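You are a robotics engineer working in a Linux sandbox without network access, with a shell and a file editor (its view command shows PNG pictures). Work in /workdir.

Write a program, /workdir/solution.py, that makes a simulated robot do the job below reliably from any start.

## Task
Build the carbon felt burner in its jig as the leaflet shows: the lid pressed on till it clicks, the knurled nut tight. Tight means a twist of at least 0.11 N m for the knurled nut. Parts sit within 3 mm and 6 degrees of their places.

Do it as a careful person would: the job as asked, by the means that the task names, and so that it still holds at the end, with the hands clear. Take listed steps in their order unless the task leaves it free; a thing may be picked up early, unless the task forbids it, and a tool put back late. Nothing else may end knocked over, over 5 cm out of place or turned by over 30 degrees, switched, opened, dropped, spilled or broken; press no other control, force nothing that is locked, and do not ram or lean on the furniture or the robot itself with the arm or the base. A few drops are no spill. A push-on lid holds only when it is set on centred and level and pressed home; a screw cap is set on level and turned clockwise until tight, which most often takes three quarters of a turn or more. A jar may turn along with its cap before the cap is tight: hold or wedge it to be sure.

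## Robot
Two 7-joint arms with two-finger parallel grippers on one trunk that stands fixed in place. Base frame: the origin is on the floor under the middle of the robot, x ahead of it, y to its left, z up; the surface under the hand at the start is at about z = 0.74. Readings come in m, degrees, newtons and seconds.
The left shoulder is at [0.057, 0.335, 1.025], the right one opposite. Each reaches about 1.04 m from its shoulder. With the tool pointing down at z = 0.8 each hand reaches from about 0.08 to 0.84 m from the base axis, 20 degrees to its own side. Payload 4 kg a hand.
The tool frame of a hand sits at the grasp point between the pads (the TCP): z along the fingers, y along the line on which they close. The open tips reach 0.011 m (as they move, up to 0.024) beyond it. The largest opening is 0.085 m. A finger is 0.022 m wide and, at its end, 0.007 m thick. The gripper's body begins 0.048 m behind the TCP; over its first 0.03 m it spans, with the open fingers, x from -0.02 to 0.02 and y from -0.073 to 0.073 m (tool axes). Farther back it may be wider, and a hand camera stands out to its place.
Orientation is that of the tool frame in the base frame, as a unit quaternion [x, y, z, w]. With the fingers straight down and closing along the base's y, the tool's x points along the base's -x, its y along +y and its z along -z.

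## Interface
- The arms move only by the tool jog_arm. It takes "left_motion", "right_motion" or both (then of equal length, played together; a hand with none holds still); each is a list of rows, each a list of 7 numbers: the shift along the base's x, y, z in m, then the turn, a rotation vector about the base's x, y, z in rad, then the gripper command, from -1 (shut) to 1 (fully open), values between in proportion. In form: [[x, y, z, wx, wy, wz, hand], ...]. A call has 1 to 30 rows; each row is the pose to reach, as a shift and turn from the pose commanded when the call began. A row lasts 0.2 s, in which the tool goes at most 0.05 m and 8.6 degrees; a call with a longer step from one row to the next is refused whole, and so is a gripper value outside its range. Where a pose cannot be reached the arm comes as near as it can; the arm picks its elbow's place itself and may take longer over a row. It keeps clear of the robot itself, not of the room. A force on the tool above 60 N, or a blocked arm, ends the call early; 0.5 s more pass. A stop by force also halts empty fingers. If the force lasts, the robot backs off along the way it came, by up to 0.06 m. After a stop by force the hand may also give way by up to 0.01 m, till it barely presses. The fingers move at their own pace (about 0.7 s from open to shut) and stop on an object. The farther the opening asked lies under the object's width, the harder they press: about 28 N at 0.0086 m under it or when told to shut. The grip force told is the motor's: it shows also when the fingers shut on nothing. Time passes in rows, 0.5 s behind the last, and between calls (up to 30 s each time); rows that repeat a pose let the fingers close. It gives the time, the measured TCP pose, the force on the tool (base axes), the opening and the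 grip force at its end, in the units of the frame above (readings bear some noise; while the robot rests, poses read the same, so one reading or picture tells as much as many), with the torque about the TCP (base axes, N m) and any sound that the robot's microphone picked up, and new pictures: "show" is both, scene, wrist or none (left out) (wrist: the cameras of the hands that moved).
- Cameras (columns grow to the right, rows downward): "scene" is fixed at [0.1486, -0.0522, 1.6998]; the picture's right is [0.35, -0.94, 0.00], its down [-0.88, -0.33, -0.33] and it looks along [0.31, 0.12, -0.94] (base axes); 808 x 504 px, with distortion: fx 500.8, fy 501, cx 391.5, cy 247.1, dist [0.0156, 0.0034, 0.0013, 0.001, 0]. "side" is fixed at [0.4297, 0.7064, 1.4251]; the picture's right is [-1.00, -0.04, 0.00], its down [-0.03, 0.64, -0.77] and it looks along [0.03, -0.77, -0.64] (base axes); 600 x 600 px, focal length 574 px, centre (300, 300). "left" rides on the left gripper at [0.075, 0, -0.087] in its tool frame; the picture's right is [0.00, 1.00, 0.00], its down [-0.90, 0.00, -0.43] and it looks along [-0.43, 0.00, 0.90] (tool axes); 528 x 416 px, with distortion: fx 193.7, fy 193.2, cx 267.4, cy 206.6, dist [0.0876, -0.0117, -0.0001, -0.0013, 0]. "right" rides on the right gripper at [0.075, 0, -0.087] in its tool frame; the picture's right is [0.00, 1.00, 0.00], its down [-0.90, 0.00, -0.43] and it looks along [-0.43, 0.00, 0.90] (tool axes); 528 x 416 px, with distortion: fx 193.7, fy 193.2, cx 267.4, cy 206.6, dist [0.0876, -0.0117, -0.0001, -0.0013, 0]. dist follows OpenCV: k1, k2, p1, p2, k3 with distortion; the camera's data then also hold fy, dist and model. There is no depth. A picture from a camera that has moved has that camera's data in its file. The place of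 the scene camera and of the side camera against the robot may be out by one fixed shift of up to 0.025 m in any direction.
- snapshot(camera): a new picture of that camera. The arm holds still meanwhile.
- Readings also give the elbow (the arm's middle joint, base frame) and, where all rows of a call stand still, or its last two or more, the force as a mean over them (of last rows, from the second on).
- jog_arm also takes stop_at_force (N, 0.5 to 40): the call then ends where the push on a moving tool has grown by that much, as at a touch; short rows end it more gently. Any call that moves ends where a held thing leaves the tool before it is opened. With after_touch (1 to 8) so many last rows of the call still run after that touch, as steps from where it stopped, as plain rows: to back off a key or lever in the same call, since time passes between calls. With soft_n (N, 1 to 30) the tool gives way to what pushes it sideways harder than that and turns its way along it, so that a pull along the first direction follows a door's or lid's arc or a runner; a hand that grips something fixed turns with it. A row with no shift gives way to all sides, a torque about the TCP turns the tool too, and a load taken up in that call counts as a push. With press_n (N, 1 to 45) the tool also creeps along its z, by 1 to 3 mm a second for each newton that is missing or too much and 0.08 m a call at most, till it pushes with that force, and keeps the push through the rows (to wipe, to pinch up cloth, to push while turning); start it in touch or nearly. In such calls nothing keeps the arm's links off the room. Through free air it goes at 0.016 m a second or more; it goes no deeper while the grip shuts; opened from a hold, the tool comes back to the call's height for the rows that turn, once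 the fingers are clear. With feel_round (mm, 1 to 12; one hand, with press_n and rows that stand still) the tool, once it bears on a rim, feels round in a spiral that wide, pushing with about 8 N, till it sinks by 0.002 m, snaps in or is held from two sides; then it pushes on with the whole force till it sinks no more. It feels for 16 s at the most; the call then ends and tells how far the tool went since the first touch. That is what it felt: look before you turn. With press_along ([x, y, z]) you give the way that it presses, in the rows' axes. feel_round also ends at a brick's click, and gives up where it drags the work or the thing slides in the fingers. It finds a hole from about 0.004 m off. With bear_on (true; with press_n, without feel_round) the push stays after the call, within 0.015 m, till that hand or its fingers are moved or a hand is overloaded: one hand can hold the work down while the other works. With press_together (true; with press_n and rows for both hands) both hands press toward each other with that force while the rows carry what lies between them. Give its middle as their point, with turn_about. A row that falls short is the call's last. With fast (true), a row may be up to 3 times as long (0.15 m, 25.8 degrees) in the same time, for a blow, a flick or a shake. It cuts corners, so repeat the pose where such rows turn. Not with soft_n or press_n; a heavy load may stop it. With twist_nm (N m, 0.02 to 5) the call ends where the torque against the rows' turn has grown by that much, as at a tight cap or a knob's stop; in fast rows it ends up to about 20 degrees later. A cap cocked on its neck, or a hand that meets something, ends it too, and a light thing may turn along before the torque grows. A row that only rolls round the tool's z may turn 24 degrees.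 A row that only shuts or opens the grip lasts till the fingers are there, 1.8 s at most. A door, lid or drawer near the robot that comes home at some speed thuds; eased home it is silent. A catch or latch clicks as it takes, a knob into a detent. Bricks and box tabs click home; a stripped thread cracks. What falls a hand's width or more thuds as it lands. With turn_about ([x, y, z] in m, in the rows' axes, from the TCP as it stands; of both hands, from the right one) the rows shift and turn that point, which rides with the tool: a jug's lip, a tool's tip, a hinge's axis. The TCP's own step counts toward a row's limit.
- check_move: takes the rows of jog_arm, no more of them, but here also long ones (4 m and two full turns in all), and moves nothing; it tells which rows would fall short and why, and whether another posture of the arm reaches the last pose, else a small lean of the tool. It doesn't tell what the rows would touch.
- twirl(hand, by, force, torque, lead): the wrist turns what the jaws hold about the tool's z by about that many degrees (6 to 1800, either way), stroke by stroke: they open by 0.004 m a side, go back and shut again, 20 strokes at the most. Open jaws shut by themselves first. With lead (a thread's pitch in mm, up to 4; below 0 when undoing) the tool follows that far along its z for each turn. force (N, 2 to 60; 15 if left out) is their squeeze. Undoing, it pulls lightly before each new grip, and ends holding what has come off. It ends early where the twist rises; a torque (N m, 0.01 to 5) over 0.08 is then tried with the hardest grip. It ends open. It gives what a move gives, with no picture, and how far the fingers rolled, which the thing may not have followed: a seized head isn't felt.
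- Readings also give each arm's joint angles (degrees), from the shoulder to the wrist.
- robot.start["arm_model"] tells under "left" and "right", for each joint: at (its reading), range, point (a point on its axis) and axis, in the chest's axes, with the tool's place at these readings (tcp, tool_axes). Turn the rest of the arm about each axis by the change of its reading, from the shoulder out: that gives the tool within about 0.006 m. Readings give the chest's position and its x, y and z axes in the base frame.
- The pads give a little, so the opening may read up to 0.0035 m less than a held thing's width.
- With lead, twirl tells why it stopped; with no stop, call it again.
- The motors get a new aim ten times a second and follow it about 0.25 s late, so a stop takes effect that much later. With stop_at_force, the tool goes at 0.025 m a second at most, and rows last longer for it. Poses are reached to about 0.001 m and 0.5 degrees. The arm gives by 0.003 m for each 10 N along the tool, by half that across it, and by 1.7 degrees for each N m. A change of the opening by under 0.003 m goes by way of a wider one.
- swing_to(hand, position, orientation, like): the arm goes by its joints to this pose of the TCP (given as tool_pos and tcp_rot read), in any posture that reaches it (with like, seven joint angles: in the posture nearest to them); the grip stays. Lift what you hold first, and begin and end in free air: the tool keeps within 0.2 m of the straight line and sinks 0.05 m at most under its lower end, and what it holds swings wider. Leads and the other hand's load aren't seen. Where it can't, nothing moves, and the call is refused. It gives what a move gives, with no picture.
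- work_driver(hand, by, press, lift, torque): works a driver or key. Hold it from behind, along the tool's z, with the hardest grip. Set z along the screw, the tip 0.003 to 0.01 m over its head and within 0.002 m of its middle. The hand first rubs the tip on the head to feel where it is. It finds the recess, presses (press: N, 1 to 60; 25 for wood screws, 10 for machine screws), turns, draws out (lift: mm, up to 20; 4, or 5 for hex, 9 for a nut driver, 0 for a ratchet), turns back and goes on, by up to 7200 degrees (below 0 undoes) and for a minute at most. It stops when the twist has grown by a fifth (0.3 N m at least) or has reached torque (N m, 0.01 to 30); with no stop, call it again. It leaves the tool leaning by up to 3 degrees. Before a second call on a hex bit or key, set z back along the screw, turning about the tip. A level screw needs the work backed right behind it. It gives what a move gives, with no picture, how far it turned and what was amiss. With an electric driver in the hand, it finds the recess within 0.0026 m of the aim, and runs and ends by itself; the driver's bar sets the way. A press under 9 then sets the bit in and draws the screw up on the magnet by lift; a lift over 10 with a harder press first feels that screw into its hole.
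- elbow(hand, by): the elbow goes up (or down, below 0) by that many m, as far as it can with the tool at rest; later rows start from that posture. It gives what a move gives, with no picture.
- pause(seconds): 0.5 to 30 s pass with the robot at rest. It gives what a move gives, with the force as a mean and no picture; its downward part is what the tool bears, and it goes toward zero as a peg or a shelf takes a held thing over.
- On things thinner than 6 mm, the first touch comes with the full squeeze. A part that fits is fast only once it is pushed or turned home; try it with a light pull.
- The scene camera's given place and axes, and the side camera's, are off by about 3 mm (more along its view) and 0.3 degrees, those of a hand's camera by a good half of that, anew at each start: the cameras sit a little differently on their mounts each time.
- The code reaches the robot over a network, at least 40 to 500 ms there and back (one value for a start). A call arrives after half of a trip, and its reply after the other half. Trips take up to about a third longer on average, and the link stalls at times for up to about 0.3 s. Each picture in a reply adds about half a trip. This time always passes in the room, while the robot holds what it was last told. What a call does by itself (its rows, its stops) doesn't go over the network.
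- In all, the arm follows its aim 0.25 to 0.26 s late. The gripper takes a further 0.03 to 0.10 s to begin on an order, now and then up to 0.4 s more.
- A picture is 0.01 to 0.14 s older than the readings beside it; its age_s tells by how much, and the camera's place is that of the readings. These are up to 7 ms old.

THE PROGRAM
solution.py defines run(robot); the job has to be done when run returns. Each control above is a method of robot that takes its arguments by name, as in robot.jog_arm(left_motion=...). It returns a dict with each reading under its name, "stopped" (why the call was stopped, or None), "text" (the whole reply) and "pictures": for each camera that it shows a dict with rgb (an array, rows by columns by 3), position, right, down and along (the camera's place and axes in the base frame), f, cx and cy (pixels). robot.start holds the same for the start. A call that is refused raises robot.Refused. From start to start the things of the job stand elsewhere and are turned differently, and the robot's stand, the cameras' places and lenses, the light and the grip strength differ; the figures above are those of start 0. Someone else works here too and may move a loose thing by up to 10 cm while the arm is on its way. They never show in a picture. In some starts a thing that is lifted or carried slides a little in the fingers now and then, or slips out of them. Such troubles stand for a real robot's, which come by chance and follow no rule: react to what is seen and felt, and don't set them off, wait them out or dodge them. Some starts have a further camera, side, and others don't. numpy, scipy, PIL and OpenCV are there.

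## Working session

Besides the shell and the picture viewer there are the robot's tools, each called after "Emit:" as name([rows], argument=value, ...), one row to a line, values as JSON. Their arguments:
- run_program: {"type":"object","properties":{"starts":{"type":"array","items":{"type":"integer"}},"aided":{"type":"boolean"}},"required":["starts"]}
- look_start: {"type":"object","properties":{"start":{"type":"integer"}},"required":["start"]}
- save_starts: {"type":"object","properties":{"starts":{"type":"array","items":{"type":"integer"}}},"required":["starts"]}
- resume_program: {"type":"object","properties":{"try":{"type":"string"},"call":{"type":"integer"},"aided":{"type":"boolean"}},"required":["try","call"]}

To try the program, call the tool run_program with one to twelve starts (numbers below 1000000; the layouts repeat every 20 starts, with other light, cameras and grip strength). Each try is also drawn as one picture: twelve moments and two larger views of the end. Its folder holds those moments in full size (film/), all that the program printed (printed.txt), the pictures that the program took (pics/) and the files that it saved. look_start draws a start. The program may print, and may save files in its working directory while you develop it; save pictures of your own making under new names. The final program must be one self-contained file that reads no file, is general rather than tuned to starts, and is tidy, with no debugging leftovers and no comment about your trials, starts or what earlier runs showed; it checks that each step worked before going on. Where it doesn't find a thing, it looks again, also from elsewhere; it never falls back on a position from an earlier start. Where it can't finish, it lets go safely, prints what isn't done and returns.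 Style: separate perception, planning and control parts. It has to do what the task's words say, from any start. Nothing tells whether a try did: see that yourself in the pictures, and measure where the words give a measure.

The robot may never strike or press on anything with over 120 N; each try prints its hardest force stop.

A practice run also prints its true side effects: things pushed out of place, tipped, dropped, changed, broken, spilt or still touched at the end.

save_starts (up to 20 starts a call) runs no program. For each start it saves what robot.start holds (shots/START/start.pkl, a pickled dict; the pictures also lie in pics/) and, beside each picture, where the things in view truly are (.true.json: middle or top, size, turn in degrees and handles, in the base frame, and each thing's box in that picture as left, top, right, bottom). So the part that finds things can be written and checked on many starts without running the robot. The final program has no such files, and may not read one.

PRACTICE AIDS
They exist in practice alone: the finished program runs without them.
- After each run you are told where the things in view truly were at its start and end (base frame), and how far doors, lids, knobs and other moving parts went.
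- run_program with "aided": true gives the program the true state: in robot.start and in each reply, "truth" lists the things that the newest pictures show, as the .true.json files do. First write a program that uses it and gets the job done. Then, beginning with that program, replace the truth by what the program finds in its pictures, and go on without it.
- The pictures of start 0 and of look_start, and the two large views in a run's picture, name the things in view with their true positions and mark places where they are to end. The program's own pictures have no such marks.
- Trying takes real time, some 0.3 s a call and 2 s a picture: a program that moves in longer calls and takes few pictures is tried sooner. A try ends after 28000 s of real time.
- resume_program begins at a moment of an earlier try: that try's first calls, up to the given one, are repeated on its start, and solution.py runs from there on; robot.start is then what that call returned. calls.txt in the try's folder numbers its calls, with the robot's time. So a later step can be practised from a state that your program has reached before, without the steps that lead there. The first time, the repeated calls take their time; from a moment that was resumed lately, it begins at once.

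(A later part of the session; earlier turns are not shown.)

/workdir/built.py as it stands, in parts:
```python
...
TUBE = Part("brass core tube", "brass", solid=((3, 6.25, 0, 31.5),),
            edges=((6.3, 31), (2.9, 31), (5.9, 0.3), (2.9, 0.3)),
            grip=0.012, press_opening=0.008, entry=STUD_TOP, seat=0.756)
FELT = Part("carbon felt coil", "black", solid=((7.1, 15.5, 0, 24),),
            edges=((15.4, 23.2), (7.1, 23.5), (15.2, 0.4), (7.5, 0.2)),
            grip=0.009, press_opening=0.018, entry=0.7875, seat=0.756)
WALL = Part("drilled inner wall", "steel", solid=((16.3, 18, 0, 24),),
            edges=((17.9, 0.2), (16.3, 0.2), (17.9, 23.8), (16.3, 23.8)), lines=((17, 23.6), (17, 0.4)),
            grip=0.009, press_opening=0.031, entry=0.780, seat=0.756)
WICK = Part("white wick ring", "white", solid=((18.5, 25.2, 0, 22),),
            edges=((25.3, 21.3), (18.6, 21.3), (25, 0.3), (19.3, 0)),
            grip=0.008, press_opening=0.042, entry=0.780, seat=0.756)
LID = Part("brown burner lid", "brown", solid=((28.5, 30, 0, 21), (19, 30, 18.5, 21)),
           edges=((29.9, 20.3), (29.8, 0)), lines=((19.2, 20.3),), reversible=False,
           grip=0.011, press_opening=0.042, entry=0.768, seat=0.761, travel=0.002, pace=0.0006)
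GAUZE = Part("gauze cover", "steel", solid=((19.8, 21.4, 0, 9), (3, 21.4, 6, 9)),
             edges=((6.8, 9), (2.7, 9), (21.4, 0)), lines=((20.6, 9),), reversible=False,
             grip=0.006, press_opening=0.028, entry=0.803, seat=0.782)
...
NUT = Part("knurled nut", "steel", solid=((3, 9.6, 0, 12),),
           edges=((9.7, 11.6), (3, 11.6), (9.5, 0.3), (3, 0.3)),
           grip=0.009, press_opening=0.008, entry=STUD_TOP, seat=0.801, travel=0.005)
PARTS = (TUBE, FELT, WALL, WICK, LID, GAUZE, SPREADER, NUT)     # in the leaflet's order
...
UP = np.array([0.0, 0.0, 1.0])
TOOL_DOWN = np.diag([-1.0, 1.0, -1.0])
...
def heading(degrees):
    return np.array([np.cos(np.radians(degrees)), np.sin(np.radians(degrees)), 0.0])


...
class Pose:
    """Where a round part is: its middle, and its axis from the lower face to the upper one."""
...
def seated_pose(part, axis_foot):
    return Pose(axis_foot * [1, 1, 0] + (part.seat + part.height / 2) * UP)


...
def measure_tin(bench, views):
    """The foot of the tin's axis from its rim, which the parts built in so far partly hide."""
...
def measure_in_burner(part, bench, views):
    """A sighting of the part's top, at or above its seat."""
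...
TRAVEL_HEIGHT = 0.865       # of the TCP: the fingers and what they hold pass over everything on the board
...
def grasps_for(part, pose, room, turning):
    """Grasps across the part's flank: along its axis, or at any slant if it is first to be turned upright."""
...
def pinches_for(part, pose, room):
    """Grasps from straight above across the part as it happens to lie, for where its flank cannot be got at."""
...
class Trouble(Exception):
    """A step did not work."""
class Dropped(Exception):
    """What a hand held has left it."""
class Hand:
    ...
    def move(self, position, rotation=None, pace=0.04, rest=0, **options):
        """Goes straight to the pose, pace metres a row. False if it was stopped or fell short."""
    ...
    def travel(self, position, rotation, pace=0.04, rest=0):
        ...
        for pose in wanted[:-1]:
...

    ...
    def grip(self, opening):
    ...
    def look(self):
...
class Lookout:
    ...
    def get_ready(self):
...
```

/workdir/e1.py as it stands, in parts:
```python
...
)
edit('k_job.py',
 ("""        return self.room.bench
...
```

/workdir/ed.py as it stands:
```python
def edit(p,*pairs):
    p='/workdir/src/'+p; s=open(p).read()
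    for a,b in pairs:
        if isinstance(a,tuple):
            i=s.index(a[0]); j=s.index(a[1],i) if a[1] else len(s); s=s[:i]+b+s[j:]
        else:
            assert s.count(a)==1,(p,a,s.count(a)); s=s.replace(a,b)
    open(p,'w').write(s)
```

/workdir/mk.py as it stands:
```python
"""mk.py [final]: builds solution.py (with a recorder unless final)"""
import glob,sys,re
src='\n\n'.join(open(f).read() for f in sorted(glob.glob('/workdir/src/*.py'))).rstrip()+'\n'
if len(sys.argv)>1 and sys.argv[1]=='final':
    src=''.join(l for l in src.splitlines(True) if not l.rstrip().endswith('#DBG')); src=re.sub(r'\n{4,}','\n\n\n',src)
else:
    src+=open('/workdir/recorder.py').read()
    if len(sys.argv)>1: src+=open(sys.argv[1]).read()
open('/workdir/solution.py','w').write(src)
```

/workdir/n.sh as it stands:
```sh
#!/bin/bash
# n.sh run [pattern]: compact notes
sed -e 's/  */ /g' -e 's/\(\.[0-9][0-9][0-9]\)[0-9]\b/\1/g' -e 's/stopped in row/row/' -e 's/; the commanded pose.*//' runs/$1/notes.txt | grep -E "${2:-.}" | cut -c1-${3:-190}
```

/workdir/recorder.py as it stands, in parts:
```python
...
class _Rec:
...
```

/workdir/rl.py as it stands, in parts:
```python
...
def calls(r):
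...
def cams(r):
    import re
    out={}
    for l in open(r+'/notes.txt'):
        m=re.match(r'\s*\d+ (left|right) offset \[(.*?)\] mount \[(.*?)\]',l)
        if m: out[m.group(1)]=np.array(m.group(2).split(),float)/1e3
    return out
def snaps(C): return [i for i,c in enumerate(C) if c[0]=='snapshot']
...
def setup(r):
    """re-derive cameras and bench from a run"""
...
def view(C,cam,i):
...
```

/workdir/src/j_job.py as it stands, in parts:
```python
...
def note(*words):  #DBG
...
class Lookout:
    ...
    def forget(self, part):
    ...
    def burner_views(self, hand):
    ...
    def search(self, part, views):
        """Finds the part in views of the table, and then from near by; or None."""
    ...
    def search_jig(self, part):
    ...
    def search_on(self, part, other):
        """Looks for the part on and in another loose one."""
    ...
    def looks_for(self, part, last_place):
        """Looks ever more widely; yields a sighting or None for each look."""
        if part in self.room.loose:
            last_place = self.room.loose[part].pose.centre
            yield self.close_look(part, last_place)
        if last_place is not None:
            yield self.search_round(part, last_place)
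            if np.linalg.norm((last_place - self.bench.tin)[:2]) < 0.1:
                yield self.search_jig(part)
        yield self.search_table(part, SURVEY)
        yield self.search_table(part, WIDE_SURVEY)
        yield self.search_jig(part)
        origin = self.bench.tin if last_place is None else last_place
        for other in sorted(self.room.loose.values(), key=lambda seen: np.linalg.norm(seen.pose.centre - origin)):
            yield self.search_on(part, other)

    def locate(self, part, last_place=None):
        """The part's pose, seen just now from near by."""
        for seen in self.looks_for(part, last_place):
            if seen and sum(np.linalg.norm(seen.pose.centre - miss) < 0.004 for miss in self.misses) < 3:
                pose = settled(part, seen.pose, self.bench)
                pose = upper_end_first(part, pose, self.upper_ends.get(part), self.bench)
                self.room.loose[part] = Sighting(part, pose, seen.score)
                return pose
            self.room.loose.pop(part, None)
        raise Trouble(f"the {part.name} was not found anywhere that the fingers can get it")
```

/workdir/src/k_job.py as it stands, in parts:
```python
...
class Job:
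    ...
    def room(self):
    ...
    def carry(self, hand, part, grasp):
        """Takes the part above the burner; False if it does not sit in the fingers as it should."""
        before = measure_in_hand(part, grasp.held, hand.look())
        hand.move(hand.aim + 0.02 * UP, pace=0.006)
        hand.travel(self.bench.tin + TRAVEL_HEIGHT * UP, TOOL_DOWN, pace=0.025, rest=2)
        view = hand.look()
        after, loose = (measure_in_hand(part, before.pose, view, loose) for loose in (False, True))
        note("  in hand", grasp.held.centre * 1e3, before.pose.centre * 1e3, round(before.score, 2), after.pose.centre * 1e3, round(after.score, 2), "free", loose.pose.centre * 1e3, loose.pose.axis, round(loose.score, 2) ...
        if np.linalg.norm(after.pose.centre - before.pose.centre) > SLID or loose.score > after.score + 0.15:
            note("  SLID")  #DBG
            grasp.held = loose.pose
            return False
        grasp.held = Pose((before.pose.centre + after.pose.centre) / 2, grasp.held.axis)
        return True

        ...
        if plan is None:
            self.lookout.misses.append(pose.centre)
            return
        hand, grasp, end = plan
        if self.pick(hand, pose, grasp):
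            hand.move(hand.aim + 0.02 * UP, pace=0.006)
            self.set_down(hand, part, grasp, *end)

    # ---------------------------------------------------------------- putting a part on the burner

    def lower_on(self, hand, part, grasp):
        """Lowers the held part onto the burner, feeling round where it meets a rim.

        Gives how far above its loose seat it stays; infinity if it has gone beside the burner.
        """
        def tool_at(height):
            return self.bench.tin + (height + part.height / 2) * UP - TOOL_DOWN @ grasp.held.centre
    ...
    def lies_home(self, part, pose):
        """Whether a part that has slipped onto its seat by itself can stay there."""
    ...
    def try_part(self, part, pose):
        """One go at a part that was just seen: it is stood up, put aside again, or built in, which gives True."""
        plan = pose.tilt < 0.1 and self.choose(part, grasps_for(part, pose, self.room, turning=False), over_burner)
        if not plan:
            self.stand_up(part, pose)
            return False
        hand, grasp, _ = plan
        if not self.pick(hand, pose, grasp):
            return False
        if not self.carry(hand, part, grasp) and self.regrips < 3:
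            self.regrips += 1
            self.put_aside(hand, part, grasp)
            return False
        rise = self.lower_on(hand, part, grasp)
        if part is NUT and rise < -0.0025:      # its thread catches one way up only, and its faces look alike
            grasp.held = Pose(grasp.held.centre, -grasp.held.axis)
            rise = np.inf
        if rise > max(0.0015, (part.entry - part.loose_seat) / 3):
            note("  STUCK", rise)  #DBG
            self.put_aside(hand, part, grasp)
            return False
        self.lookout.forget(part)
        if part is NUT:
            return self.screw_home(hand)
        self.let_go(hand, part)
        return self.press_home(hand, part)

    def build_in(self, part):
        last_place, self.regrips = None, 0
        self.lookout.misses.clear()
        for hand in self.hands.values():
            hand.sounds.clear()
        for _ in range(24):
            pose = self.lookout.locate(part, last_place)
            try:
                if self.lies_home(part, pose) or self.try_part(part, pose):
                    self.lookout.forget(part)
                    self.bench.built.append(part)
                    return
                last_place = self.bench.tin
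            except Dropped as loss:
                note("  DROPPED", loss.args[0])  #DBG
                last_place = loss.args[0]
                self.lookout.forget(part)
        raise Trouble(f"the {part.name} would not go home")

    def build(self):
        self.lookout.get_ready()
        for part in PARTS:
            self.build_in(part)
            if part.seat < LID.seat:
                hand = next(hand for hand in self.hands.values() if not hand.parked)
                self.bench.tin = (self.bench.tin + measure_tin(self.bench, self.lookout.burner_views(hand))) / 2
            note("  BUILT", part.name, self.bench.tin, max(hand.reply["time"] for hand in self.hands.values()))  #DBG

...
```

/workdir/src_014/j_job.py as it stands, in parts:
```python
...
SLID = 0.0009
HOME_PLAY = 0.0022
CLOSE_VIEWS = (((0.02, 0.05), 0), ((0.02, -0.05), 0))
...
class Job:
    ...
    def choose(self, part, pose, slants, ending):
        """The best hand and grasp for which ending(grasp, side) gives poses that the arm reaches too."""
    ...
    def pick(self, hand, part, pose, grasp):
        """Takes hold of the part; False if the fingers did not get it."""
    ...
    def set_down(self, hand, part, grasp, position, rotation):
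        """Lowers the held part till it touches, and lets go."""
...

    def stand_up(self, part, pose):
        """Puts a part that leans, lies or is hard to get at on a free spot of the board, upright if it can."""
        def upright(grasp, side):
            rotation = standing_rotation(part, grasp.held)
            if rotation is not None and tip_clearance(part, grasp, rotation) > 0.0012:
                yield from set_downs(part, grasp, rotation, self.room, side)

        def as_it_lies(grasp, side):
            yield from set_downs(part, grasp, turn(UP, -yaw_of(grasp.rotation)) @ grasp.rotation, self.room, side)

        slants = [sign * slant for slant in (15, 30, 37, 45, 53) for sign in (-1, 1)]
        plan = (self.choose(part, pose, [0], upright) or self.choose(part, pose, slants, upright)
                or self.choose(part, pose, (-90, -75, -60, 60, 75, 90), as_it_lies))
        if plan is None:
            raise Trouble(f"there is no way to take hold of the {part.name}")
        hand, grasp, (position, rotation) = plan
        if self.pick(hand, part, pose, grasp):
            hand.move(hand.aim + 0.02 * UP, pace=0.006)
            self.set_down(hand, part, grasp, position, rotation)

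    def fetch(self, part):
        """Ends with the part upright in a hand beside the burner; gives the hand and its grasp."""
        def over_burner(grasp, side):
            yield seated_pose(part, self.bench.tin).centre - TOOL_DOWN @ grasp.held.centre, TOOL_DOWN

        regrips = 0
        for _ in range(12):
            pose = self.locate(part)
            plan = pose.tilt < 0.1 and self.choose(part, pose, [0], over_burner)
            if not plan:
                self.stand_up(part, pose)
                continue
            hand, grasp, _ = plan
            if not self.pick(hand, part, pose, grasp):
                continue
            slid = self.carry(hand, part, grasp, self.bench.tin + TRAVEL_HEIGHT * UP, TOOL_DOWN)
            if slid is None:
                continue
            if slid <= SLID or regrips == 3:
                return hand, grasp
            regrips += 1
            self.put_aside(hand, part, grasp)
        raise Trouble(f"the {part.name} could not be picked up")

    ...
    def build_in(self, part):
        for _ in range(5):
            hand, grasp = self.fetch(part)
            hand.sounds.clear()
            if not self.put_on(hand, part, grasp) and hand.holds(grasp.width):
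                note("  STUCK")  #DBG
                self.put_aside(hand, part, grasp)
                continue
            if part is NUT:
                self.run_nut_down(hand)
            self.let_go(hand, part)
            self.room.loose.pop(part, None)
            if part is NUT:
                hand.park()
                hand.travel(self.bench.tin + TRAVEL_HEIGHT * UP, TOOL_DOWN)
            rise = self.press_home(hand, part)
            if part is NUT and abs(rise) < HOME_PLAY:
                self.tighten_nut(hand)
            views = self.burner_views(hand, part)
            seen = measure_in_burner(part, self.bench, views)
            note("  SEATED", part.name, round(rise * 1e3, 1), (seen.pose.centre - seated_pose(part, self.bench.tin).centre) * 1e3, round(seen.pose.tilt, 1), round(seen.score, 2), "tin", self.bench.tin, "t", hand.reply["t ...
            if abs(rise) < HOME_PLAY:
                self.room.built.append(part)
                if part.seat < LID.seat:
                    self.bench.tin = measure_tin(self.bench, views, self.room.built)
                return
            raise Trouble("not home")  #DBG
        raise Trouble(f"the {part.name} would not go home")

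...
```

```bash
cd /workdir; rm runs/044_start28[067]/calls.pkl; cp src_039/h_plan.py src/h_plan.py; cat > c6.py <<'E'
from rl import *
import re
from multiprocessing import Pool
def go(r):
    try:
        N=[(int(l.split()[0]),l) for l in open(r+'/notes.txt') if ' BUILT ' in l]
        if len(N)<4: return None
        C,cam,bench=setup(r); out=[r[5:]]
        for (n,l),p in zip(N[:4],PARTS):
            V=[view(C,cam,i) for i in [i for i in snaps(C) if i<n][-2:]]
            s=measure_in_burner(p,bench,V); bench.built.append(p)
            out.append('%.2f d%.1f z%.1f t%d'%(s.score,np.linalg.norm((s.pose.centre-bench.tin)[:2])*1e3,(s.pose.centre-seated_pose(p,bench.tin).centre)[2]*1e3,s.pose.tilt))
        return ' | '.join(out)
    except Exception as e: return r+repr(e)
R=[os.path.dirname(f) for f in sorted(glob.glob('runs/0[12]*/calls.pkl')) if os.path.getsize(f)>2e7][-16:]
with Pool(2) as P:
    for o in P.imap(go,R):
        if o: print(o,flush=True)
E
time python3 c6.py
```

```text
real	0m0.326s
user	0m0.456s
sys	0m0.035s
```

```bash
cd /workdir; ls -la runs/*/*.pkl | awk '$5>3e6{print $5,$9}' | head -30; ls -d runs/*/pics | head; grep -c BUILT runs/021_start98/notes.txt; grep -h 'burner\b.*seen\|in burner' runs/01*/notes.txt | head -5; grep -n 'measure_in_burner' src_016/*.py src_014/*.py | head
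```

```text
21162723 runs/005_start18/log.pkl
33828441 runs/006_start18/log.pkl
30421386 runs/007_start20/log.pkl
30416052 runs/007_start21/log.pkl
30421172 runs/007_start22/log.pkl
30423559 runs/007_start24/log.pkl
30429374 runs/007_start29/log.pkl
30409053 runs/007_start30/log.pkl
30426494 runs/007_start31/log.pkl
30421996 runs/007_start33/log.pkl
33068805 runs/008_start41/log.pkl
33071574 runs/008_start43/log.pkl
33066784 runs/008_start45/log.pkl
33069392 runs/008_start46/log.pkl
33081602 runs/008_start47/log.pkl
33073166 runs/008_start48/log.pkl
33083322 runs/008_start49/log.pkl
33068139 runs/008_start52/log.pkl
33067697 runs/008_start54/log.pkl
33071250 runs/008_start55/log.pkl
33073629 runs/008_start56/log.pkl
33080225 runs/008_start57/log.pkl
37884630 runs/021_start103/calls.pkl
37816704 runs/021_start98/calls.pkl
38795183 runs/039_start265/calls.pkl
9575010 runs/040_start265/calls.pkl
20087841 runs/041_start268/calls.pkl
11586531 runs/042_start273/calls.pkl
19387703 runs/043_start260/calls.pkl
23529289 runs/044_start281/calls.pkl
runs/044_start280/pics
runs/044_start281/pics
runs/044_start282/pics
runs/044_start283/pics
runs/044_start284/pics
runs/044_start285/pics
runs/044_start286/pics
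runs/044_start287/pics
0
src_016/g_parts.py:199:def measure_in_burner(part, bench, views):
src_016/g_parts.py:213:    sightings = [measure_in_burner(part, bench, views)] + [search_part(part, place, views, bench, 0.019) for place in places]
src_014/g_parts.py:190:def measure_in_burner(part, bench, views):
src_014/j_job.py:361:            seen = measure_in_burner(part, self.bench, views)
```

```bash
cd /workdir; cat > e2.py <<'E'
from ed import edit
edit('j_job.py',
 ("""            yield self.search_on(part, other)
""","""            if other.part.material != part.material:
                yield self.search_on(part, other)
"""),
 ("""        raise Trouble(f"the {part.name} was not found anywhere that the fingers can get it")
""","""        raise Trouble(f"the {part.name} was not found anywhere that the fingers can get it")

    def confirm(self, part):
        \"\"\"Counts a part that feels home as built in, unless it shows beside the stud in the open tin.\"\"\"
        self.forget(part)
        hand = next(hand for hand in self.hands.values() if not hand.parked)
        views = self.burner_views(hand) if part.seat < LID.seat else []
        note("  seen", views and round(measure_in_burner(part, self.bench, views).score, 2))  #DBG
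        if views and measure_in_burner(part, self.bench, views).score < 0.6:
            seen = self.search_jig(part)
            if seen and np.linalg.norm((seen.pose.centre - self.bench.tin)[:2]) > 0.005:
                self.room.loose[part] = seen
                return False
        self.bench.built.append(part)
        if views:
            self.bench.tin = (self.bench.tin + measure_tin(self.bench, views)) / 2
        return True
"""))
edit('k_job.py',
 ("""        if np.linalg.norm(after.pose.centre - before.pose.centre) > SLID or loose.score > after.score + 0.15:
""","""        slid = np.linalg.norm(after.pose.centre - before.pose.centre) > SLID or loose.score > after.score + 0.15
        if slid or np.linalg.norm(before.pose.centre - grasp.held.centre) > ASTRAY:
"""),
 ("""HOME_PLAY = 0.0022 ""","""ASTRAY = 0.004          # and one that shows this far from where it should was not taken as planned
HOME_PLAY = 0.0022 """),
 (("    def stand_up(self","    # ---------------------------------------------------------------- putting a part on"),
"""    def stand_up(self, part, pose):
        \"\"\"Moves a part to a free spot, and turns it toward upright; False if there is no way to take it.\"\"\"
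        plan = (self.choose(part, grasps_for(part, pose, self.room, turning=True), set_downs)
                or self.choose(part, pinches_for(part, pose, self.room), set_downs))
        if plan is None:
            self.lookout.misses.append(pose.centre)
            return False
        hand, grasp, end = plan
        if self.pick(hand, pose, grasp):
            hand.move(hand.aim + 0.02 * UP, pace=0.006)
            self.set_down(hand, part, grasp, *end)
        return True

    def make_room(self, part, pose):
        \"\"\"Takes away a loose part that lies round or against this one.\"\"\"
        for other, seen in self.room.loose.items():
            gap = np.linalg.norm(seen.pose.centre - pose.centre) - other.radius - part.radius
            if other is not part and gap < 0.01:
                note("  MAKE ROOM", other.name)  #DBG
                self.stand_up(other, self.lookout.locate(other))
                return

"""),
 ("""            self.stand_up(part, pose)
            return False
""","""            if not self.stand_up(part, pose):
                self.make_room(part, pose)
            return False
"""),
 (("        if part is NUT and rise < -0.0025:","            note(\"  STUCK\""),
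"""        if part is NUT and rise < -0.0025:      # its thread catches one way up only, and its faces look alike
            grasp.held = Pose(grasp.held.centre, -grasp.held.axis)
        if not -0.0025 <= rise < max(0.0015, (part.entry - part.loose_seat) / 3) and not self.clicked:
"""),
 ("""                if self.lies_home(part, pose) or self.try_part(part, pose):
                    self.lookout.forget(part)
                    self.bench.built.append(part)
""","""                if (self.lies_home(part, pose) or self.try_part(part, pose)) and self.lookout.confirm(part):
"""),
 (("            if part.seat < LID.seat:\n","            note(\"  BUILT\""),""),
)
E
python3 e2.py; for p in "brass core" "carbon felt" "drilled" "white wick" "brown" "gauze" "brass flame" "knurled"; do cat runs/0{21,22,37,39}_*/notes.txt | python3 -c "
import sys,re
last=None;v=[]
for l in sys.stdin:
    m=re.search(r'(down|centred|felt) \[(.*?)\]',l)
    if m and 'set down' not in l: last=float(m.group(2).split()[2])
    if 'BUILT $p' in l: v.append(last)
v.sort(); print('$p',len(v),[round(x,1) for x in v[:5]],[round(x,1) for x in v[-3:]])"; done; cat runs/0{21,22,37,39}_*/notes.txt | python3 -c "
import sys,re,numpy as np
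v=[]
for l in sys.stdin:
    if 'in hand' in l:
        a,b=[np.array(x.split(),float) for x in re.findall(r'\[(.*?)\]',l)[:2]]; v.append(np.linalg.norm(a-b))
print(len(v),np.sort(v)[-12:].round(1))"
```

```text
brass core 24 [-0.4, -0.3, -0.2, -0.2, -0.2] [0.1, 0.2, 0.2]
carbon felt 24 [-0.5, -0.4, -0.4, -0.3, -0.3] [0.2, 0.9, 3.8]
drilled 24 [-2.9, -0.8, -0.3, -0.3, -0.3] [0.2, 0.2, 0.2]
white wick 24 [-0.5, -0.5, -0.4, -0.3, -0.3] [0.1, 0.2, 1.0]
brown 24 [-6.4, -1.3, -1.2, -1.2, -1.1] [0.3, 0.5, 0.9]
gauze 23 [0.0, 0.1, 0.3, 0.3, 0.3] [0.8, 0.8, 3.0]
brass flame 23 [-3.7, -1.7, -0.8, -0.2, 0.2] [0.6, 0.7, 0.7]
knurled 22 [-0.1, -0.1, -0.1, -0.1, 0.0] [0.3, 0.4, 0.4]
198 [0.7 0.7 0.7 0.8 0.8 0.9 0.9 0.9 0.9 1.  1.1 1.8]
```

```bash
cd /workdir; grep -B5 -A4 -E '(down|centred|felt) \[ *\S+ +\S+ +-(2\.[5-9]|[3-9]\.)' runs/0{21,22,37,39}_*/notes.txt | grep -v 'set down' | sed -e 's/  */ /g' -e 's/\/notes.txt//' -e 's/runs\///' | cut -c1-210 | awk '/^--/{n++} {print}' | head -70
```

```text
022_start110-345 BUILT brass flame spreader [0.575 0.0005 0. ] 590.3
022_start110-353 close knurled nut [ 0.7018 -0.1971 0.7451] [ 0. -0. 1.] 1.26
022_start110-355 grasp right yaw 0 tilt 0 cost 1.43 held [0. 0. 0.0215] [ 0. 0. -1.] 
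022_start110-361 closed 0.0195 [-0.7 0.5 -0.7] 31.2
022_start110-366 in hand [ 0.2749 0. 21.7991] [ 0.2453 -0.0123 21.7944] 1.15 [ 0.3375 -0.0145 21.7936] 1.12 free [ 0.2574 -0.0169 21.7137] [ 0.0335 0.0023 -0.9995] 1.14 0.0195
022_start110:369 down [ 0.5235 -0.6322 -4.694 ] [-0.3 -0.3 -0.8] False
022_start110-369 STUCK inf
022_start110-385 close knurled nut [ 0.4763 -0.1197 0.7576] [-0. -0. 1.] 1.3
022_start110-389 grasp right yaw -20 tilt 53 cost 12.38 held [-0.008 0. 0.023] [-0.809 0. 0.5878] (np.float64(8.9), np.int64(-24))
--
037_start220-397 close brass flame spreader [0.4611 0.1189 0.7563] [0. 0. 1.] 1.42
037_start220-399 grasp left yaw 0 tilt 0 cost 2.77 held [0. 0. 0.023] [ 0. 0. -1.] 
037_start220-405 closed 0.0277 [-0.6 0.3 0.9] 24.6
037_start220-410 in hand [ 0.158 0. 23.0989] [ 0.3977 0.2027 23.0999] 1.27 [ 0.5536 0.3041 23.1064] 1.24 free [ 0.3632 0.2443 23.4091] [ 0.0053 0.0043 -1. ] 1.22 0.0277
037_start220-413 down [ 0.5445 -0.42 15.2968] [-0.3 -0.2 0.2] True
037_start220:414 felt [ 2.5445 0.48 -3.9032] [0.9 0.3 8.8] None
037_start220:415 centred [ 1.2445 0.28 -3.7032] [2.5 0. 6.2]
037_start220-421 touch [-0.5799 0.4266 -0.2473] [ 0.1 -0.1 -0.1]
037_start220-422 BUILT brass flame spreader [ 0.475 -0.0004 0. ] 698.2
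037_start220-432 close knurled nut [ 0.5851 -0.1246 0.746 ] [0. 0. 1.] 0.92
037_start220-444 close knurled nut [ 0.5853 -0.1256 0.7505] [ 0.7361 -0.0755 0.6726] 1.01
--
037_start224-144 close drilled inner wall [ 0.3362 -0.1742 0.7512] [0. 0. 1.] 1.19
037_start224-146 grasp right yaw 0 tilt 0 cost 0.86 held [0. 0. 0.0263] [ 0. 0. -1.] 
037_start224-152 closed 0.0358 [-0.7 0.3 -0.5] 26.8
037_start224-157 in hand [-0.3072 0. 27.199 ] [-0.5203 0.194 27.2029] 1.1 [ 0.0241 0.1992 27.1945] 0.81 free [-0.4791 0.1949 27.6461] [ 0.0275 0.0139 -0.9996] 0.83 0.0358
037_start224-160 down [ 0.0706 0.3497 23.3013] [-0.2 -0.3 -0.1] True
037_start224:161 felt [-1.2294 3.4497 -2.9987] [-1.2 -1.3 9.1] None
037_start224:162 centred [ 0.4706 2.4497 -2.8987] [-1.3 1.5 6.3]
037_start224-168 touch [ 0.4225 -0.0469 -0.5576] [-0.1 -0.3 0.2]
037_start224-177 BUILT drilled inner wall [ 0.5246 -0.1003 0. ] 322.4
037_start224-187 close white wick ring [0.4743 0.132 0.7566] [0.0011 0.2717 0.9624] 1.42
037_start224-199 close white wick ring [0.4742 0.1321 0.7568] [0.0039 0.2718 0.9623] 1.35
--
037_start226-245 BUILT white wick ring [0.5252 0.0503 0. ] 359.8
037_start226-253 close brown burner lid [0.497 0.2083 0.762 ] [-0. -0. 1.] 1.46
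037_start226-255 grasp left yaw 0 tilt 0 cost 0.21 held [0. 0. 0.0186] [ 0. 0. -1.] 
037_start226-261 closed 0.0594 [-0.2 0.8 -1.2] 28.3
037_start226-266 in hand [-0.3242 -0. 19.0015] [ 0.1697 0.0104 19.0132] 1.4 [ 0.301 0.0068 19.0178] 1.36 free [ 0.1128 0.0371 19.3614] [ 0.007 -0.0042 -1. ] 1.37 0.0594
037_start226:269 down [-1.0583 -0.0111 -6.4155] [-0.8 -0.1 1. ] False
037_start226-270 release [0.5244 0.0508 0.7883] [-1. -0.1 -0.7]
037_start226-276 touch [-0.423 -0.5197 0.709 ] [0.2 0.3 0.7]
037_start226-277 press 22 [ 0.177 -1.6197 -1.191 ] [-3.8 2.2 22.6] {'snap'}
037_start226-279 BUILT brown burner lid [0.5252 0.0503 0. ] 407.7
--
037_start236-467 search knurled nut [ 0.3582 -0.2335 0.7577] 0 1.29
037_start236-474 close knurled nut [ 0.3585 -0.233 0.7576] [-0. -0. 1.] 1.3
037_start236-476 grasp right yaw 0 tilt 0 cost 1.43 held [0. 0. 0.0215] [ 0. 0. -1.] 
037_start236-482 closed 0.0197 [-0.4 -0.2 0.2] 33.9
037_start236-487 in hand [ 0.2324 -0. 21.9995] [ 0.0578 0.313 21.9971] 1.19 [ 0.311 0.546 21.9965] 1.04 free [ 0.0538 0.3868 22.1696] [ 0.0411 0.0081 -0.9992] 1.03 0.0197
037_start236:490 down [ 0.4462 -0.0151 -4.9968] [-0.6 0.4 0.7] False
037_start236-490 STUCK inf
037_start236-506 close knurled nut [ 0.4625 -0.2054 0.7576] [ 0. -0. 1.] 1.31
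037_start236-510 grasp right yaw -20 tilt 54 cost 12.38 held [-0.008 0. 0.023] [-0.809 0. 0.5878] (np.float64(8.9), np.int64(-24))
--
037_start236-631 close knurled nut [ 0.463 -0.2052 0.7573] [-0. -0. 1.] 1.31
037_start236-633 grasp right yaw 0 tilt 0 cost 1.43 held [0. 0. 0.0215] [ 0. 0. -1.] 
037_start236-639 closed 0.0196 [ 0.2 -0.4 1.1] 33.8
037_start236-644 in hand [ 0.7729 -0. 22.2882] [ 0.8236 0.5376 22.2831] 1.17 [ 1.0669 0.5792 22.2723] 1.05 free [ 0.8247 0.566 22.2471] [ 0.059 0.0054 -0.9983] 1.1 0.0196
037_start236:647 down [ 0.3853 0.7137 -4.8777] [-2.2 -1.7 2. ] False
037_start236-647 STUCK inf
037_start236-663 close knurled nut [ 0.4624 -0.205 0.7575] [-0. -0. 1.] 1.31
037_start236-667 grasp right yaw -19 tilt 53 cost 12.38 held [-0.008 0. 0.023] [-0.809 0. 0.5878] (np.float64(8.9), np.int64(-24))
--
039_start263-495 close knurled nut [0.462 0.1548 0.7576] [-0. -0. 1.] 1.33
039_start263-497 grasp left yaw 0 tilt 0 cost 1.43 held [0. 0. 0.0215] [ 0. 0. -1.] 
039_start263-503 closed 0.0201 [ 0. 0.7 -0.3] 36.0
039_start263-508 in hand [ 0.6905 -0. 21.8981] [ 0.8897 -0.1312 21.8943] 1.13 [ 1.1066 -0.0632 21.8916] 1.13 free [ 0.9308 -0.0922 21.9321] [ 0.0371 0.0029 -0.9993] 1.15 0.0201
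039_start263:511 down [ 0.0507 0.253 -4.5929] [-0.1 0. -0.2] True
039_start263-511 STUCK inf
```

```bash
cd /workdir; python3 - <<'E'
from ed import edit
edit('k_job.py',
 ("""        if not -0.0025 <= rise < max(0.0015, (part.entry - part.loose_seat) / 3) and not self.clicked:
""","""            rise = np.inf
        if rise > max(0.0015, (part.entry - part.loose_seat) / 3):
"""))
E
sed -n '/# -* the whole/,/def withdraw/p' src/k_job.py
cat > x_mix.py <<'E'

_carry = Job.carry; _lower = Job.lower_on; _done = set()
def _truth(hand, part):
    hand.look(); return [(t['centre'], t['tilt']) for t in hand.reply.get('truth') or [] if t['name'] == part.name]
def _rng(job, k): return np.random.default_rng([int(abs(job.bench.board[0]) * 1e7), k])
def _faulty(self, hand, part, grasp):
    if part in _done or part is not TUBE or _rng(self, 0).random() < 0.35: return _carry(self, hand, part, grasp)
    _done.add(part); rng = _rng(self, 1)
    hand.move(hand.aim + 0.02 * UP, pace=0.006)
    hosts = [s for p, s in self.room.loose.items() if p in (FELT, WALL, WICK, LID, GAUZE) and s.pose.tilt < 1]
    host = hosts[rng.integers(len(hosts))]; name = host.part.name
    at = host.pose.centre + rng.uniform(0.5, 0.8) * host.part.radius * heading(rng.uniform(0, 360)) + (host.part.height / 2 + 0.005) * UP
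    hand.travel(at + part.height / 2 * UP - TOOL_DOWN @ grasp.held.centre, TOOL_DOWN, pace=0.025, rest=2)
    w = hand.opening; hand.grip(grasp.opening + 0.01); hand.move(np.r_[hand.aim[:2], TRAVEL_HEIGHT], rest=4); hand.grip(w)
    note('INJECT', name, at, _truth(hand, part))
    raise Dropped(hand.position)
def _beside(self, hand, part, grasp):
    if part is TUBE and part not in _done:
        _done.add(part); grasp.held = Pose(grasp.held.centre + 0.011 * heading(_rng(self, 2).uniform(0, 360)), grasp.held.axis); note('INJECT beside')
    return _lower(self, hand, part, grasp)
def _build(self):
    self.lookout.get_ready()
    for part in PARTS[:4]: self.build_in(part); note('BUILT', part.name)
Job.carry = _faulty; Job.lower_on = _beside; Job.build = _build
_getattr = _Rec.__getattr__
def _capped(s, n):
    if s.n > 650: raise SystemError('cap')
    return _getattr(s, n)
_Rec.__getattr__ = _capped
E
python3 mk.py x_mix.py; python3 -c "import solution"
```

```text
    # ---------------------------------------------------------------- the whole

    def try_part(self, part, pose):
        """One go at a part that was just seen: it is stood up, put aside again, or built in, which gives True."""
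        plan = pose.tilt < 0.1 and self.choose(part, grasps_for(part, pose, self.room, turning=False), over_burner)
        if not plan:
            if not self.stand_up(part, pose):
                self.make_room(part, pose)
            return False
        hand, grasp, _ = plan
        if not self.pick(hand, pose, grasp):
            return False
        if not self.carry(hand, part, grasp) and self.regrips < 3:
            self.regrips += 1
            self.put_aside(hand, part, grasp)
            return False
        rise = self.lower_on(hand, part, grasp)
        if part is NUT and rise < -0.0025:      # its thread catches one way up only, and its faces look alike
            grasp.held = Pose(grasp.held.centre, -grasp.held.axis)
            rise = np.inf
        if rise > max(0.0015, (part.entry - part.loose_seat) / 3):
            note("  STUCK", rise)  #DBG
            self.put_aside(hand, part, grasp)
            return False
        self.lookout.forget(part)
        if part is NUT:
            return self.screw_home(hand)
        self.let_go(hand, part)
        return self.press_home(hand, part)

    def build_in(self, part):
        last_place, self.regrips = None, 0
        self.lookout.misses.clear()
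        for hand in self.hands.values():
            hand.sounds.clear()
        for _ in range(24):
            pose = self.lookout.locate(part, last_place)
            try:
                if (self.lies_home(part, pose) or self.try_part(part, pose)) and self.lookout.confirm(part):
                    return
                last_place = self.bench.tin
            except Dropped as loss:
                note("  DROPPED", loss.args[0])  #DBG
                last_place = loss.args[0]
                self.lookout.forget(part)
        raise Trouble(f"the {part.name} would not go home")

    def build(self):
        self.lookout.get_ready()
        for part in PARTS:
            self.build_in(part)
            note("  BUILT", part.name, self.bench.tin, max(hand.reply["time"] for hand in self.hands.values()))  #DBG

    def withdraw(self):
```

Emit:
run_program(starts=[288,289,290,291,292,293], aided=true)

```text
start 288: the program ran to its end; ended at 379 s after 244 calls; force stops 0; side effects: none; picture: runs/045_start288/film.png
truly, at the start (base frame, m): brass core tube middle [0.345, 0.272, 0.756], turned -107.0 degrees; carbon felt coil middle [0.503, -0.017, 0.764], turned 73.0 degrees; drilled inner wall middle [0.331, 0.226, 0.764], turned -49.0 degrees; white wick ring middle [0.421, -0.059, 0.763], turned -112.0 degrees; gauze cover middle [0.39, -0.23, 0.744], turned -8.0 degrees; brass flame spreader middle [0.353, -0.158, 0.757], turned -46.0 degrees; brown burner lid middle [0.52, -0.1, 0.762], turned 158.0 degrees; knurled nut middle [0.562, 0.069, 0.746], turned 28.0 degrees; burner tin middle [0.425, 0.05, 0.78], turned -90.0 degrees; felt burner project board middle [0.395, 0.05, 0.752], turned -90.0 degrees; felt burner leaflet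 middle [0.742, 0.082, 0.873], turned -81.0 degrees; red lead middle [0.534, 0.51, 0.743]; red plug middle [0.652, 0.48, 0.746], turned -90.0 degrees; yellow match box middle [0.845, -0.325, 0.748], turned -75.0 degrees
truly, at the end (base frame, m): brass core tube middle [0.425, 0.05, 0.772], turned -120.0 degrees; carbon felt coil middle [0.425, 0.05, 0.768], turned 74.0 degrees; drilled inner wall middle [0.425, 0.05, 0.768], turned -49.0 degrees; white wick ring middle [0.425, 0.05, 0.767], turned -112.0 degrees; gauze cover middle [0.39, -0.23, 0.744], turned -8.0 degrees; brass flame spreader middle [0.353, -0.158, 0.757], turned -46.0 degrees; brown burner lid middle [0.52, -0.1, 0.762], turned 158.0 degrees; knurled nut middle [0.562, 0.069, 0.746], turned 28.0 degrees; red lead middle [0.534, 0.51, 0.743]; red plug middle [0.652, 0.48, 0.746], turned -90.0 degrees
cpu 33 MB 297 241 BUILT white wick ring

start 289: the program ran to its end; ended at 612 s after 442 calls; force stops 0; side effects: none; picture: runs/045_start289/film.png
truly, at the start (base frame, m): brass core tube middle [0.544, -0.111, 0.746], turned -90.0 degrees; carbon felt coil middle [0.407, -0.138, 0.764], turned -173.0 degrees; drilled inner wall middle [0.243, -0.052, 0.752], turned -97.0 degrees; white wick ring middle [0.515, -0.213, 0.763], turned 24.0 degrees; gauze cover middle [0.434, -0.353, 0.744], turned -53.0 degrees; brass flame spreader middle [0.522, -0.033, 0.757], turned -31.0 degrees; brown burner lid middle [0.459, 0.139, 0.762], turned 179.0 degrees; knurled nut middle [0.293, 0.059, 0.758], turned 60.0 degrees; felt burner leaflet middle [0.687, -0.111, 0.873], turned -90.0 degrees; burner tin middle [0.425, -0.05, 0.78], turned -90.0 degrees; felt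 burner project board middle [0.395, -0.05, 0.752], turned -90.0 degrees
truly, at the end (base frame, m): brass core tube middle [0.425, -0.05, 0.772], turned -104.0 degrees; carbon felt coil middle [0.425, -0.051, 0.768], turned -172.0 degrees; drilled inner wall middle [0.425, -0.05, 0.768], turned -97.0 degrees; white wick ring middle [0.425, -0.05, 0.767], turned 24.0 degrees; gauze cover middle [0.434, -0.353, 0.744], turned -53.0 degrees; brass flame spreader middle [0.522, -0.033, 0.757], turned -31.0 degrees; brown burner lid middle [0.459, 0.139, 0.762], turned 179.0 degrees; knurled nut middle [0.293, 0.059, 0.758], turned 60.0 degrees; red lead middle [0.534, 0.41, 0.743]; grey lead middle [0.534, 0.55, 0.742]; red plug middle [0.652, 0.38, 0.746], turned -90.0 degrees; red plug middle [0.652, 0.44, 0.746], turned -90.0 degrees
cpu 98 MB 296 439 BUILT white wick ring

start 290: the program ran to its end; ended at 458 s after 299 calls; force stops 0; side effects: none; picture: runs/045_start290/film.png
truly, at the start (base frame, m): brass core tube middle [0.506, -0.051, 0.768], turned -75.0 degrees; carbon felt coil middle [0.481, 0.017, 0.764], turned 12.0 degrees; drilled inner wall middle [0.537, 0.199, 0.764], turned 16.0 degrees; white wick ring middle [0.516, 0.096, 0.763], turned 31.0 degrees; gauze cover middle [0.522, -0.152, 0.756], turned -158.0 degrees; brass flame spreader middle [0.491, -0.265, 0.745], turned -82.0 degrees; brown burner lid middle [0.401, -0.034, 0.759], turned 44.0 degrees; knurled nut middle [0.702, -0.197, 0.746], turned -63.0 degrees; burner tin middle [0.575, 0.0, 0.78], turned -90.0 degrees; felt burner project board middle [0.545, 0.0, 0.752], turned -90.0 degrees; red lead middle [0.684, 0.46, 0.743]
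truly, at the end (base frame, m): brass core tube middle [0.576, -0.001, 0.772], turned -72.0 degrees; carbon felt coil middle [0.575, 0.0, 0.768], turned 13.0 degrees; drilled inner wall middle [0.576, 0.0, 0.768], turned 15.0 degrees; white wick ring middle [0.576, -0.001, 0.767], turned 21.0 degrees; gauze cover middle [0.522, -0.152, 0.756], turned -158.0 degrees; brass flame spreader middle [0.491, -0.265, 0.745], turned -82.0 degrees; brown burner lid middle [0.401, -0.034, 0.759], turned 44.0 degrees; knurled nut middle [0.702, -0.197, 0.746], turned -63.0 degrees
cpu 40 MB 284 296 BUILT white wick ring

start 291: the program ran to its end; ended at 590 s after 412 calls; force stops 0; side effects: none; picture: runs/045_start291/film.png
truly, at the start (base frame, m): brass core tube middle [0.298, 0.19, 0.756], turned -9.0 degrees; carbon felt coil middle [0.237, 0.024, 0.752], turned -33.0 degrees; drilled inner wall middle [0.274, -0.178, 0.764], turned -161.0 degrees; white wick ring middle [0.411, -0.143, 0.763], turned 56.0 degrees; gauze cover middle [0.365, 0.164, 0.755], turned -67.0 degrees; brass flame spreader middle [0.303, -0.274, 0.745], turned -17.0 degrees; brown burner lid middle [0.578, -0.016, 0.75], turned 23.0 degrees; knurled nut middle [0.564, -0.102, 0.746], turned 25.0 degrees; burner tin middle [0.425, -0.05, 0.78], turned -90.0 degrees; felt burner project board middle [0.395, -0.05, 0.752], turned -90.0 degrees; red lead middle [0.534, 0.41, 0.743]; felt burner leaflet middle [0.75, -0.002, 0.873], turned -91.0 degrees; red plug middle [0.652, 0.38, 0.746], turned -90.0 degrees; red plug middle [0.652, 0.44, 0.746], turned -90.0 degrees; grey lead middle [0.534, 0.55, 0.742]; grey plug middle [0.651, 0.52, 0.745], turned -90.0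 degrees
truly, at the end (base frame, m): brass core tube middle [0.425, -0.05, 0.772], turned -127.0 degrees; carbon felt coil middle [0.425, -0.05, 0.768], turned -33.0 degrees; drilled inner wall middle [0.425, -0.05, 0.768], turned -80.0 degrees; white wick ring middle [0.425, -0.05, 0.767], turned 106.0 degrees; gauze cover middle [0.365, 0.164, 0.755], turned -67.0 degrees; brass flame spreader middle [0.303, -0.274, 0.745], turned -17.0 degrees; brown burner lid middle [0.578, -0.016, 0.75], turned 23.0 degrees; knurled nut middle [0.564, -0.102, 0.746], turned 25.0 degrees; red lead middle [0.534, 0.41, 0.743]; grey lead middle [0.534, 0.55, 0.742]; red plug middle [0.652, 0.38, 0.746], turned -90.0 degrees; red plug middle [0.652, 0.44, 0.746], turned -90.0 degrees
cpu 62 MB 295 409 BUILT white wick ring

start 292: the program ran to its end; ended at 778 s after 442 calls; force stops 0; side effects: none; picture: runs/045_start292/film.png
truly, at the start (base frame, m): brass core tube middle [0.515, 0.1, 0.768], turned -1.0 degrees; carbon felt coil middle [0.605, 0.044, 0.752], turned 162.0 degrees; drilled inner wall middle [0.591, -0.113, 0.758], turned 46.0 degrees; white wick ring middle [0.335, -0.046, 0.763], turned -75.0 degrees; gauze cover middle [0.359, 0.054, 0.756], turned 68.0 degrees; brass flame spreader middle [0.449, 0.083, 0.757], turned -102.0 degrees; brown burner lid middle [0.406, -0.273, 0.75], turned 162.0 degrees; knurled nut middle [0.603, -0.039, 0.746], turned -57.0 degrees; burner tin middle [0.475, 0.0, 0.78], turned -90.0 degrees; felt burner project board middle [0.445, 0.0, 0.752], turned -90.0 degrees; felt burner leaflet middle [0.785, -0.065, 0.873], turned -82.0 degrees; cork sanding block middle [0.765, -0.57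, 0.756], turned -67.0 degrees; red lead middle [0.584, 0.46, 0.743]; tin of stove black middle [0.86, -0.475, 0.755], turned -71.0 degrees; yellow match box middle [0.895, -0.375, 0.748], turned -75.0 degrees; red plug middle [0.702, 0.43, 0.746], turned -90.0 degrees
truly, at the end (base frame, m): brass core tube middle [0.475, 0.0, 0.772], turned 115.0 degrees; carbon felt coil middle [0.475, -0.001, 0.768], turned 163.0 degrees; drilled inner wall middle [0.475, 0.0, 0.768], turned 43.0 degrees; white wick ring middle [0.475, -0.001, 0.767], turned -72.0 degrees; gauze cover middle [0.359, 0.054, 0.756], turned 68.0 degrees; brass flame spreader middle [0.449, 0.083, 0.757], turned -102.0 degrees; brown burner lid middle [0.406, -0.273, 0.75], turned 162.0 degrees; knurled nut middle [0.603, -0.039, 0.746], turned -57.0 degrees; red lead middle [0.584, 0.46, 0.743]
cpu 82 MB 290 439 BUILT white wick ring

start 293: the program ran to its end; ended at 662 s after 439 calls; force stops 0; side effects: none; picture: runs/045_start293/film.png
truly, at the start (base frame, m): brass core tube middle [0.253, 0.019, 0.756], turned 72.0 degrees; carbon felt coil middle [0.267, -0.111, 0.764], turned 99.0 degrees; drilled inner wall middle [0.538, 0.108, 0.759], turned 96.0 degrees; white wick ring middle [0.393, 0.235, 0.751], turned 30.0 degrees; gauze cover middle [0.471, -0.246, 0.744], turned -49.0 degrees; brass flame spreader middle [0.287, 0.126, 0.757], turned -57.0 degrees; brown burner lid middle [0.292, -0.255, 0.75], turned 123.0 degrees; knurled nut middle [0.227, 0.07, 0.746], turned -49.0 degrees; burner tin middle [0.425, 0.0, 0.78], turned -90.0 degrees; felt burner project board middle [0.395, 0.0, 0.752], turned -90.0 degrees; felt burner leaflet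 middle [0.754, -0.031, 0.873], turned -74.0 degrees
truly, at the end (base frame, m): brass core tube middle [0.426, 0.0, 0.772], turned 17.0 degrees; carbon felt coil middle [0.426, 0.0, 0.768], turned 100.0 degrees; drilled inner wall middle [0.426, 0.0, 0.768], turned 99.0 degrees; white wick ring middle [0.425, 0.0, 0.767], turned -59.0 degrees; gauze cover middle [0.471, -0.246, 0.744], turned -49.0 degrees; brass flame spreader middle [0.287, 0.126, 0.757], turned -57.0 degrees; brown burner lid middle [0.463, -0.135, 0.762], turned -177.0 degrees; knurled nut middle [0.227, 0.07, 0.746], turned -49.0 degrees; red lead middle [0.534, 0.46, 0.743]; red plug middle [0.652, 0.43, 0.746], turned -90.0 degrees; grey lead middle [0.534, 0.6, 0.742]; red plug middle [0.652, 0.49, 0.746], turned -90.0 degrees
cpu 81 MB 297 436 BUILT white wick ring
```

```bash
cd /workdir; for r in 288 289 290 291 292 293; do echo == $r; ./n.sh 045_start$r 'INJ| on | jig |SEATED|FAIL|STUCK|seen|ROOM|SLID|DROP' 130; done
```

```text
== 288
 74 DROPPED [0.345 0.271 0.866]
118 seen 0.83
159 seen 0.93
200 seen 0.94
241 seen 1.42
== 289
149 INJECT carbon felt coil [ 0.408 -0.147 0.780] [([0.407, -0.148, 0.792], 0)]
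149 DROPPED [ 0.406 -0.147 0.865]
174 jig brass core tube [ 0.433 -0.061 0.751] [ 0.442 -0.810 0.384] 0.35 0.57
242 jig brass core tube [ 0.43 -0.058 0.763] [ 0.425 -0.828 0.363] 0.39 0.64
262 on carbon felt coil [ 0.407 -0.147 0.791] [-0. -0. 1.] 1.3 1.64
292 seen 0.75
330 seen 0.92
398 seen 0.96
439 seen 1.42
== 290
 78 INJECT gauze cover [ 0.533 -0.163 0.765] [([0.533, -0.164, 0.777], 1)]
 78 DROPPED [ 0.533 -0.163 0.864]
116 SLID
163 seen 0.84
204 seen 0.88
257 seen 0.99
296 seen 1.41
== 291
 80 INJECT drilled inner wall [ 0.281 -0.189 0.780] [([0.274, -0.178, 0.758], 90)]
 80 DROPPED [ 0.282 -0.19 0.866]
108 MAKE ROOM drilled inner wall
276 seen 0.85
315 seen 0.8
370 seen 0.86
409 seen 1.43
== 292
 80 INJECT white wick ring [ 0.319 -0.046 0.778] [([0.331, -0.052, 0.758], 90)]
 80 DROPPED [ 0.318 -0.047 0.864]
159 jig brass core tube [0.479 0.011 0.757] [0.377 0.822 0.425] 0.35 0.58
181 on white wick ring [ 0.331 -0.052 0.758] [-0.999 0.022 0. ] 0.98 1.19
181 MAKE ROOM white wick ring
280 seen 0.79
321 seen 0.79
398 seen 0.91
439 seen 1.42
== 293
 80 INJECT brown burner lid [ 0.288 -0.274 0.766] [([0.29, -0.256, 0.746], 90)]
 80 DROPPED [ 0.287 -0.273 0.864]
159 jig brass core tube [0.453 0.029 0.770] [0.703 0.702 0.107] 0.34 0.58
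181 on brown burner lid [ 0.289 -0.255 0.748] [-0.257 -0.966 0. ] 0.95 1.24
181 MAKE ROOM brown burner lid
281 seen 0.81
320 seen 0.84
397 seen 0.98
436 seen 1.4
```

```bash
cd /workdir; rm runs/045_*/calls.pkl; sed -e 's/random() < 0.35/random() < 2/' -e 's/PARTS\[:4\]/PARTS[:1]/' -e 's/s.n > 650/s.n > 330/' x_mix.py > x_beside.py; python3 mk.py x_beside.py; python3 -c "import solution"
```

```text
(no output)
```

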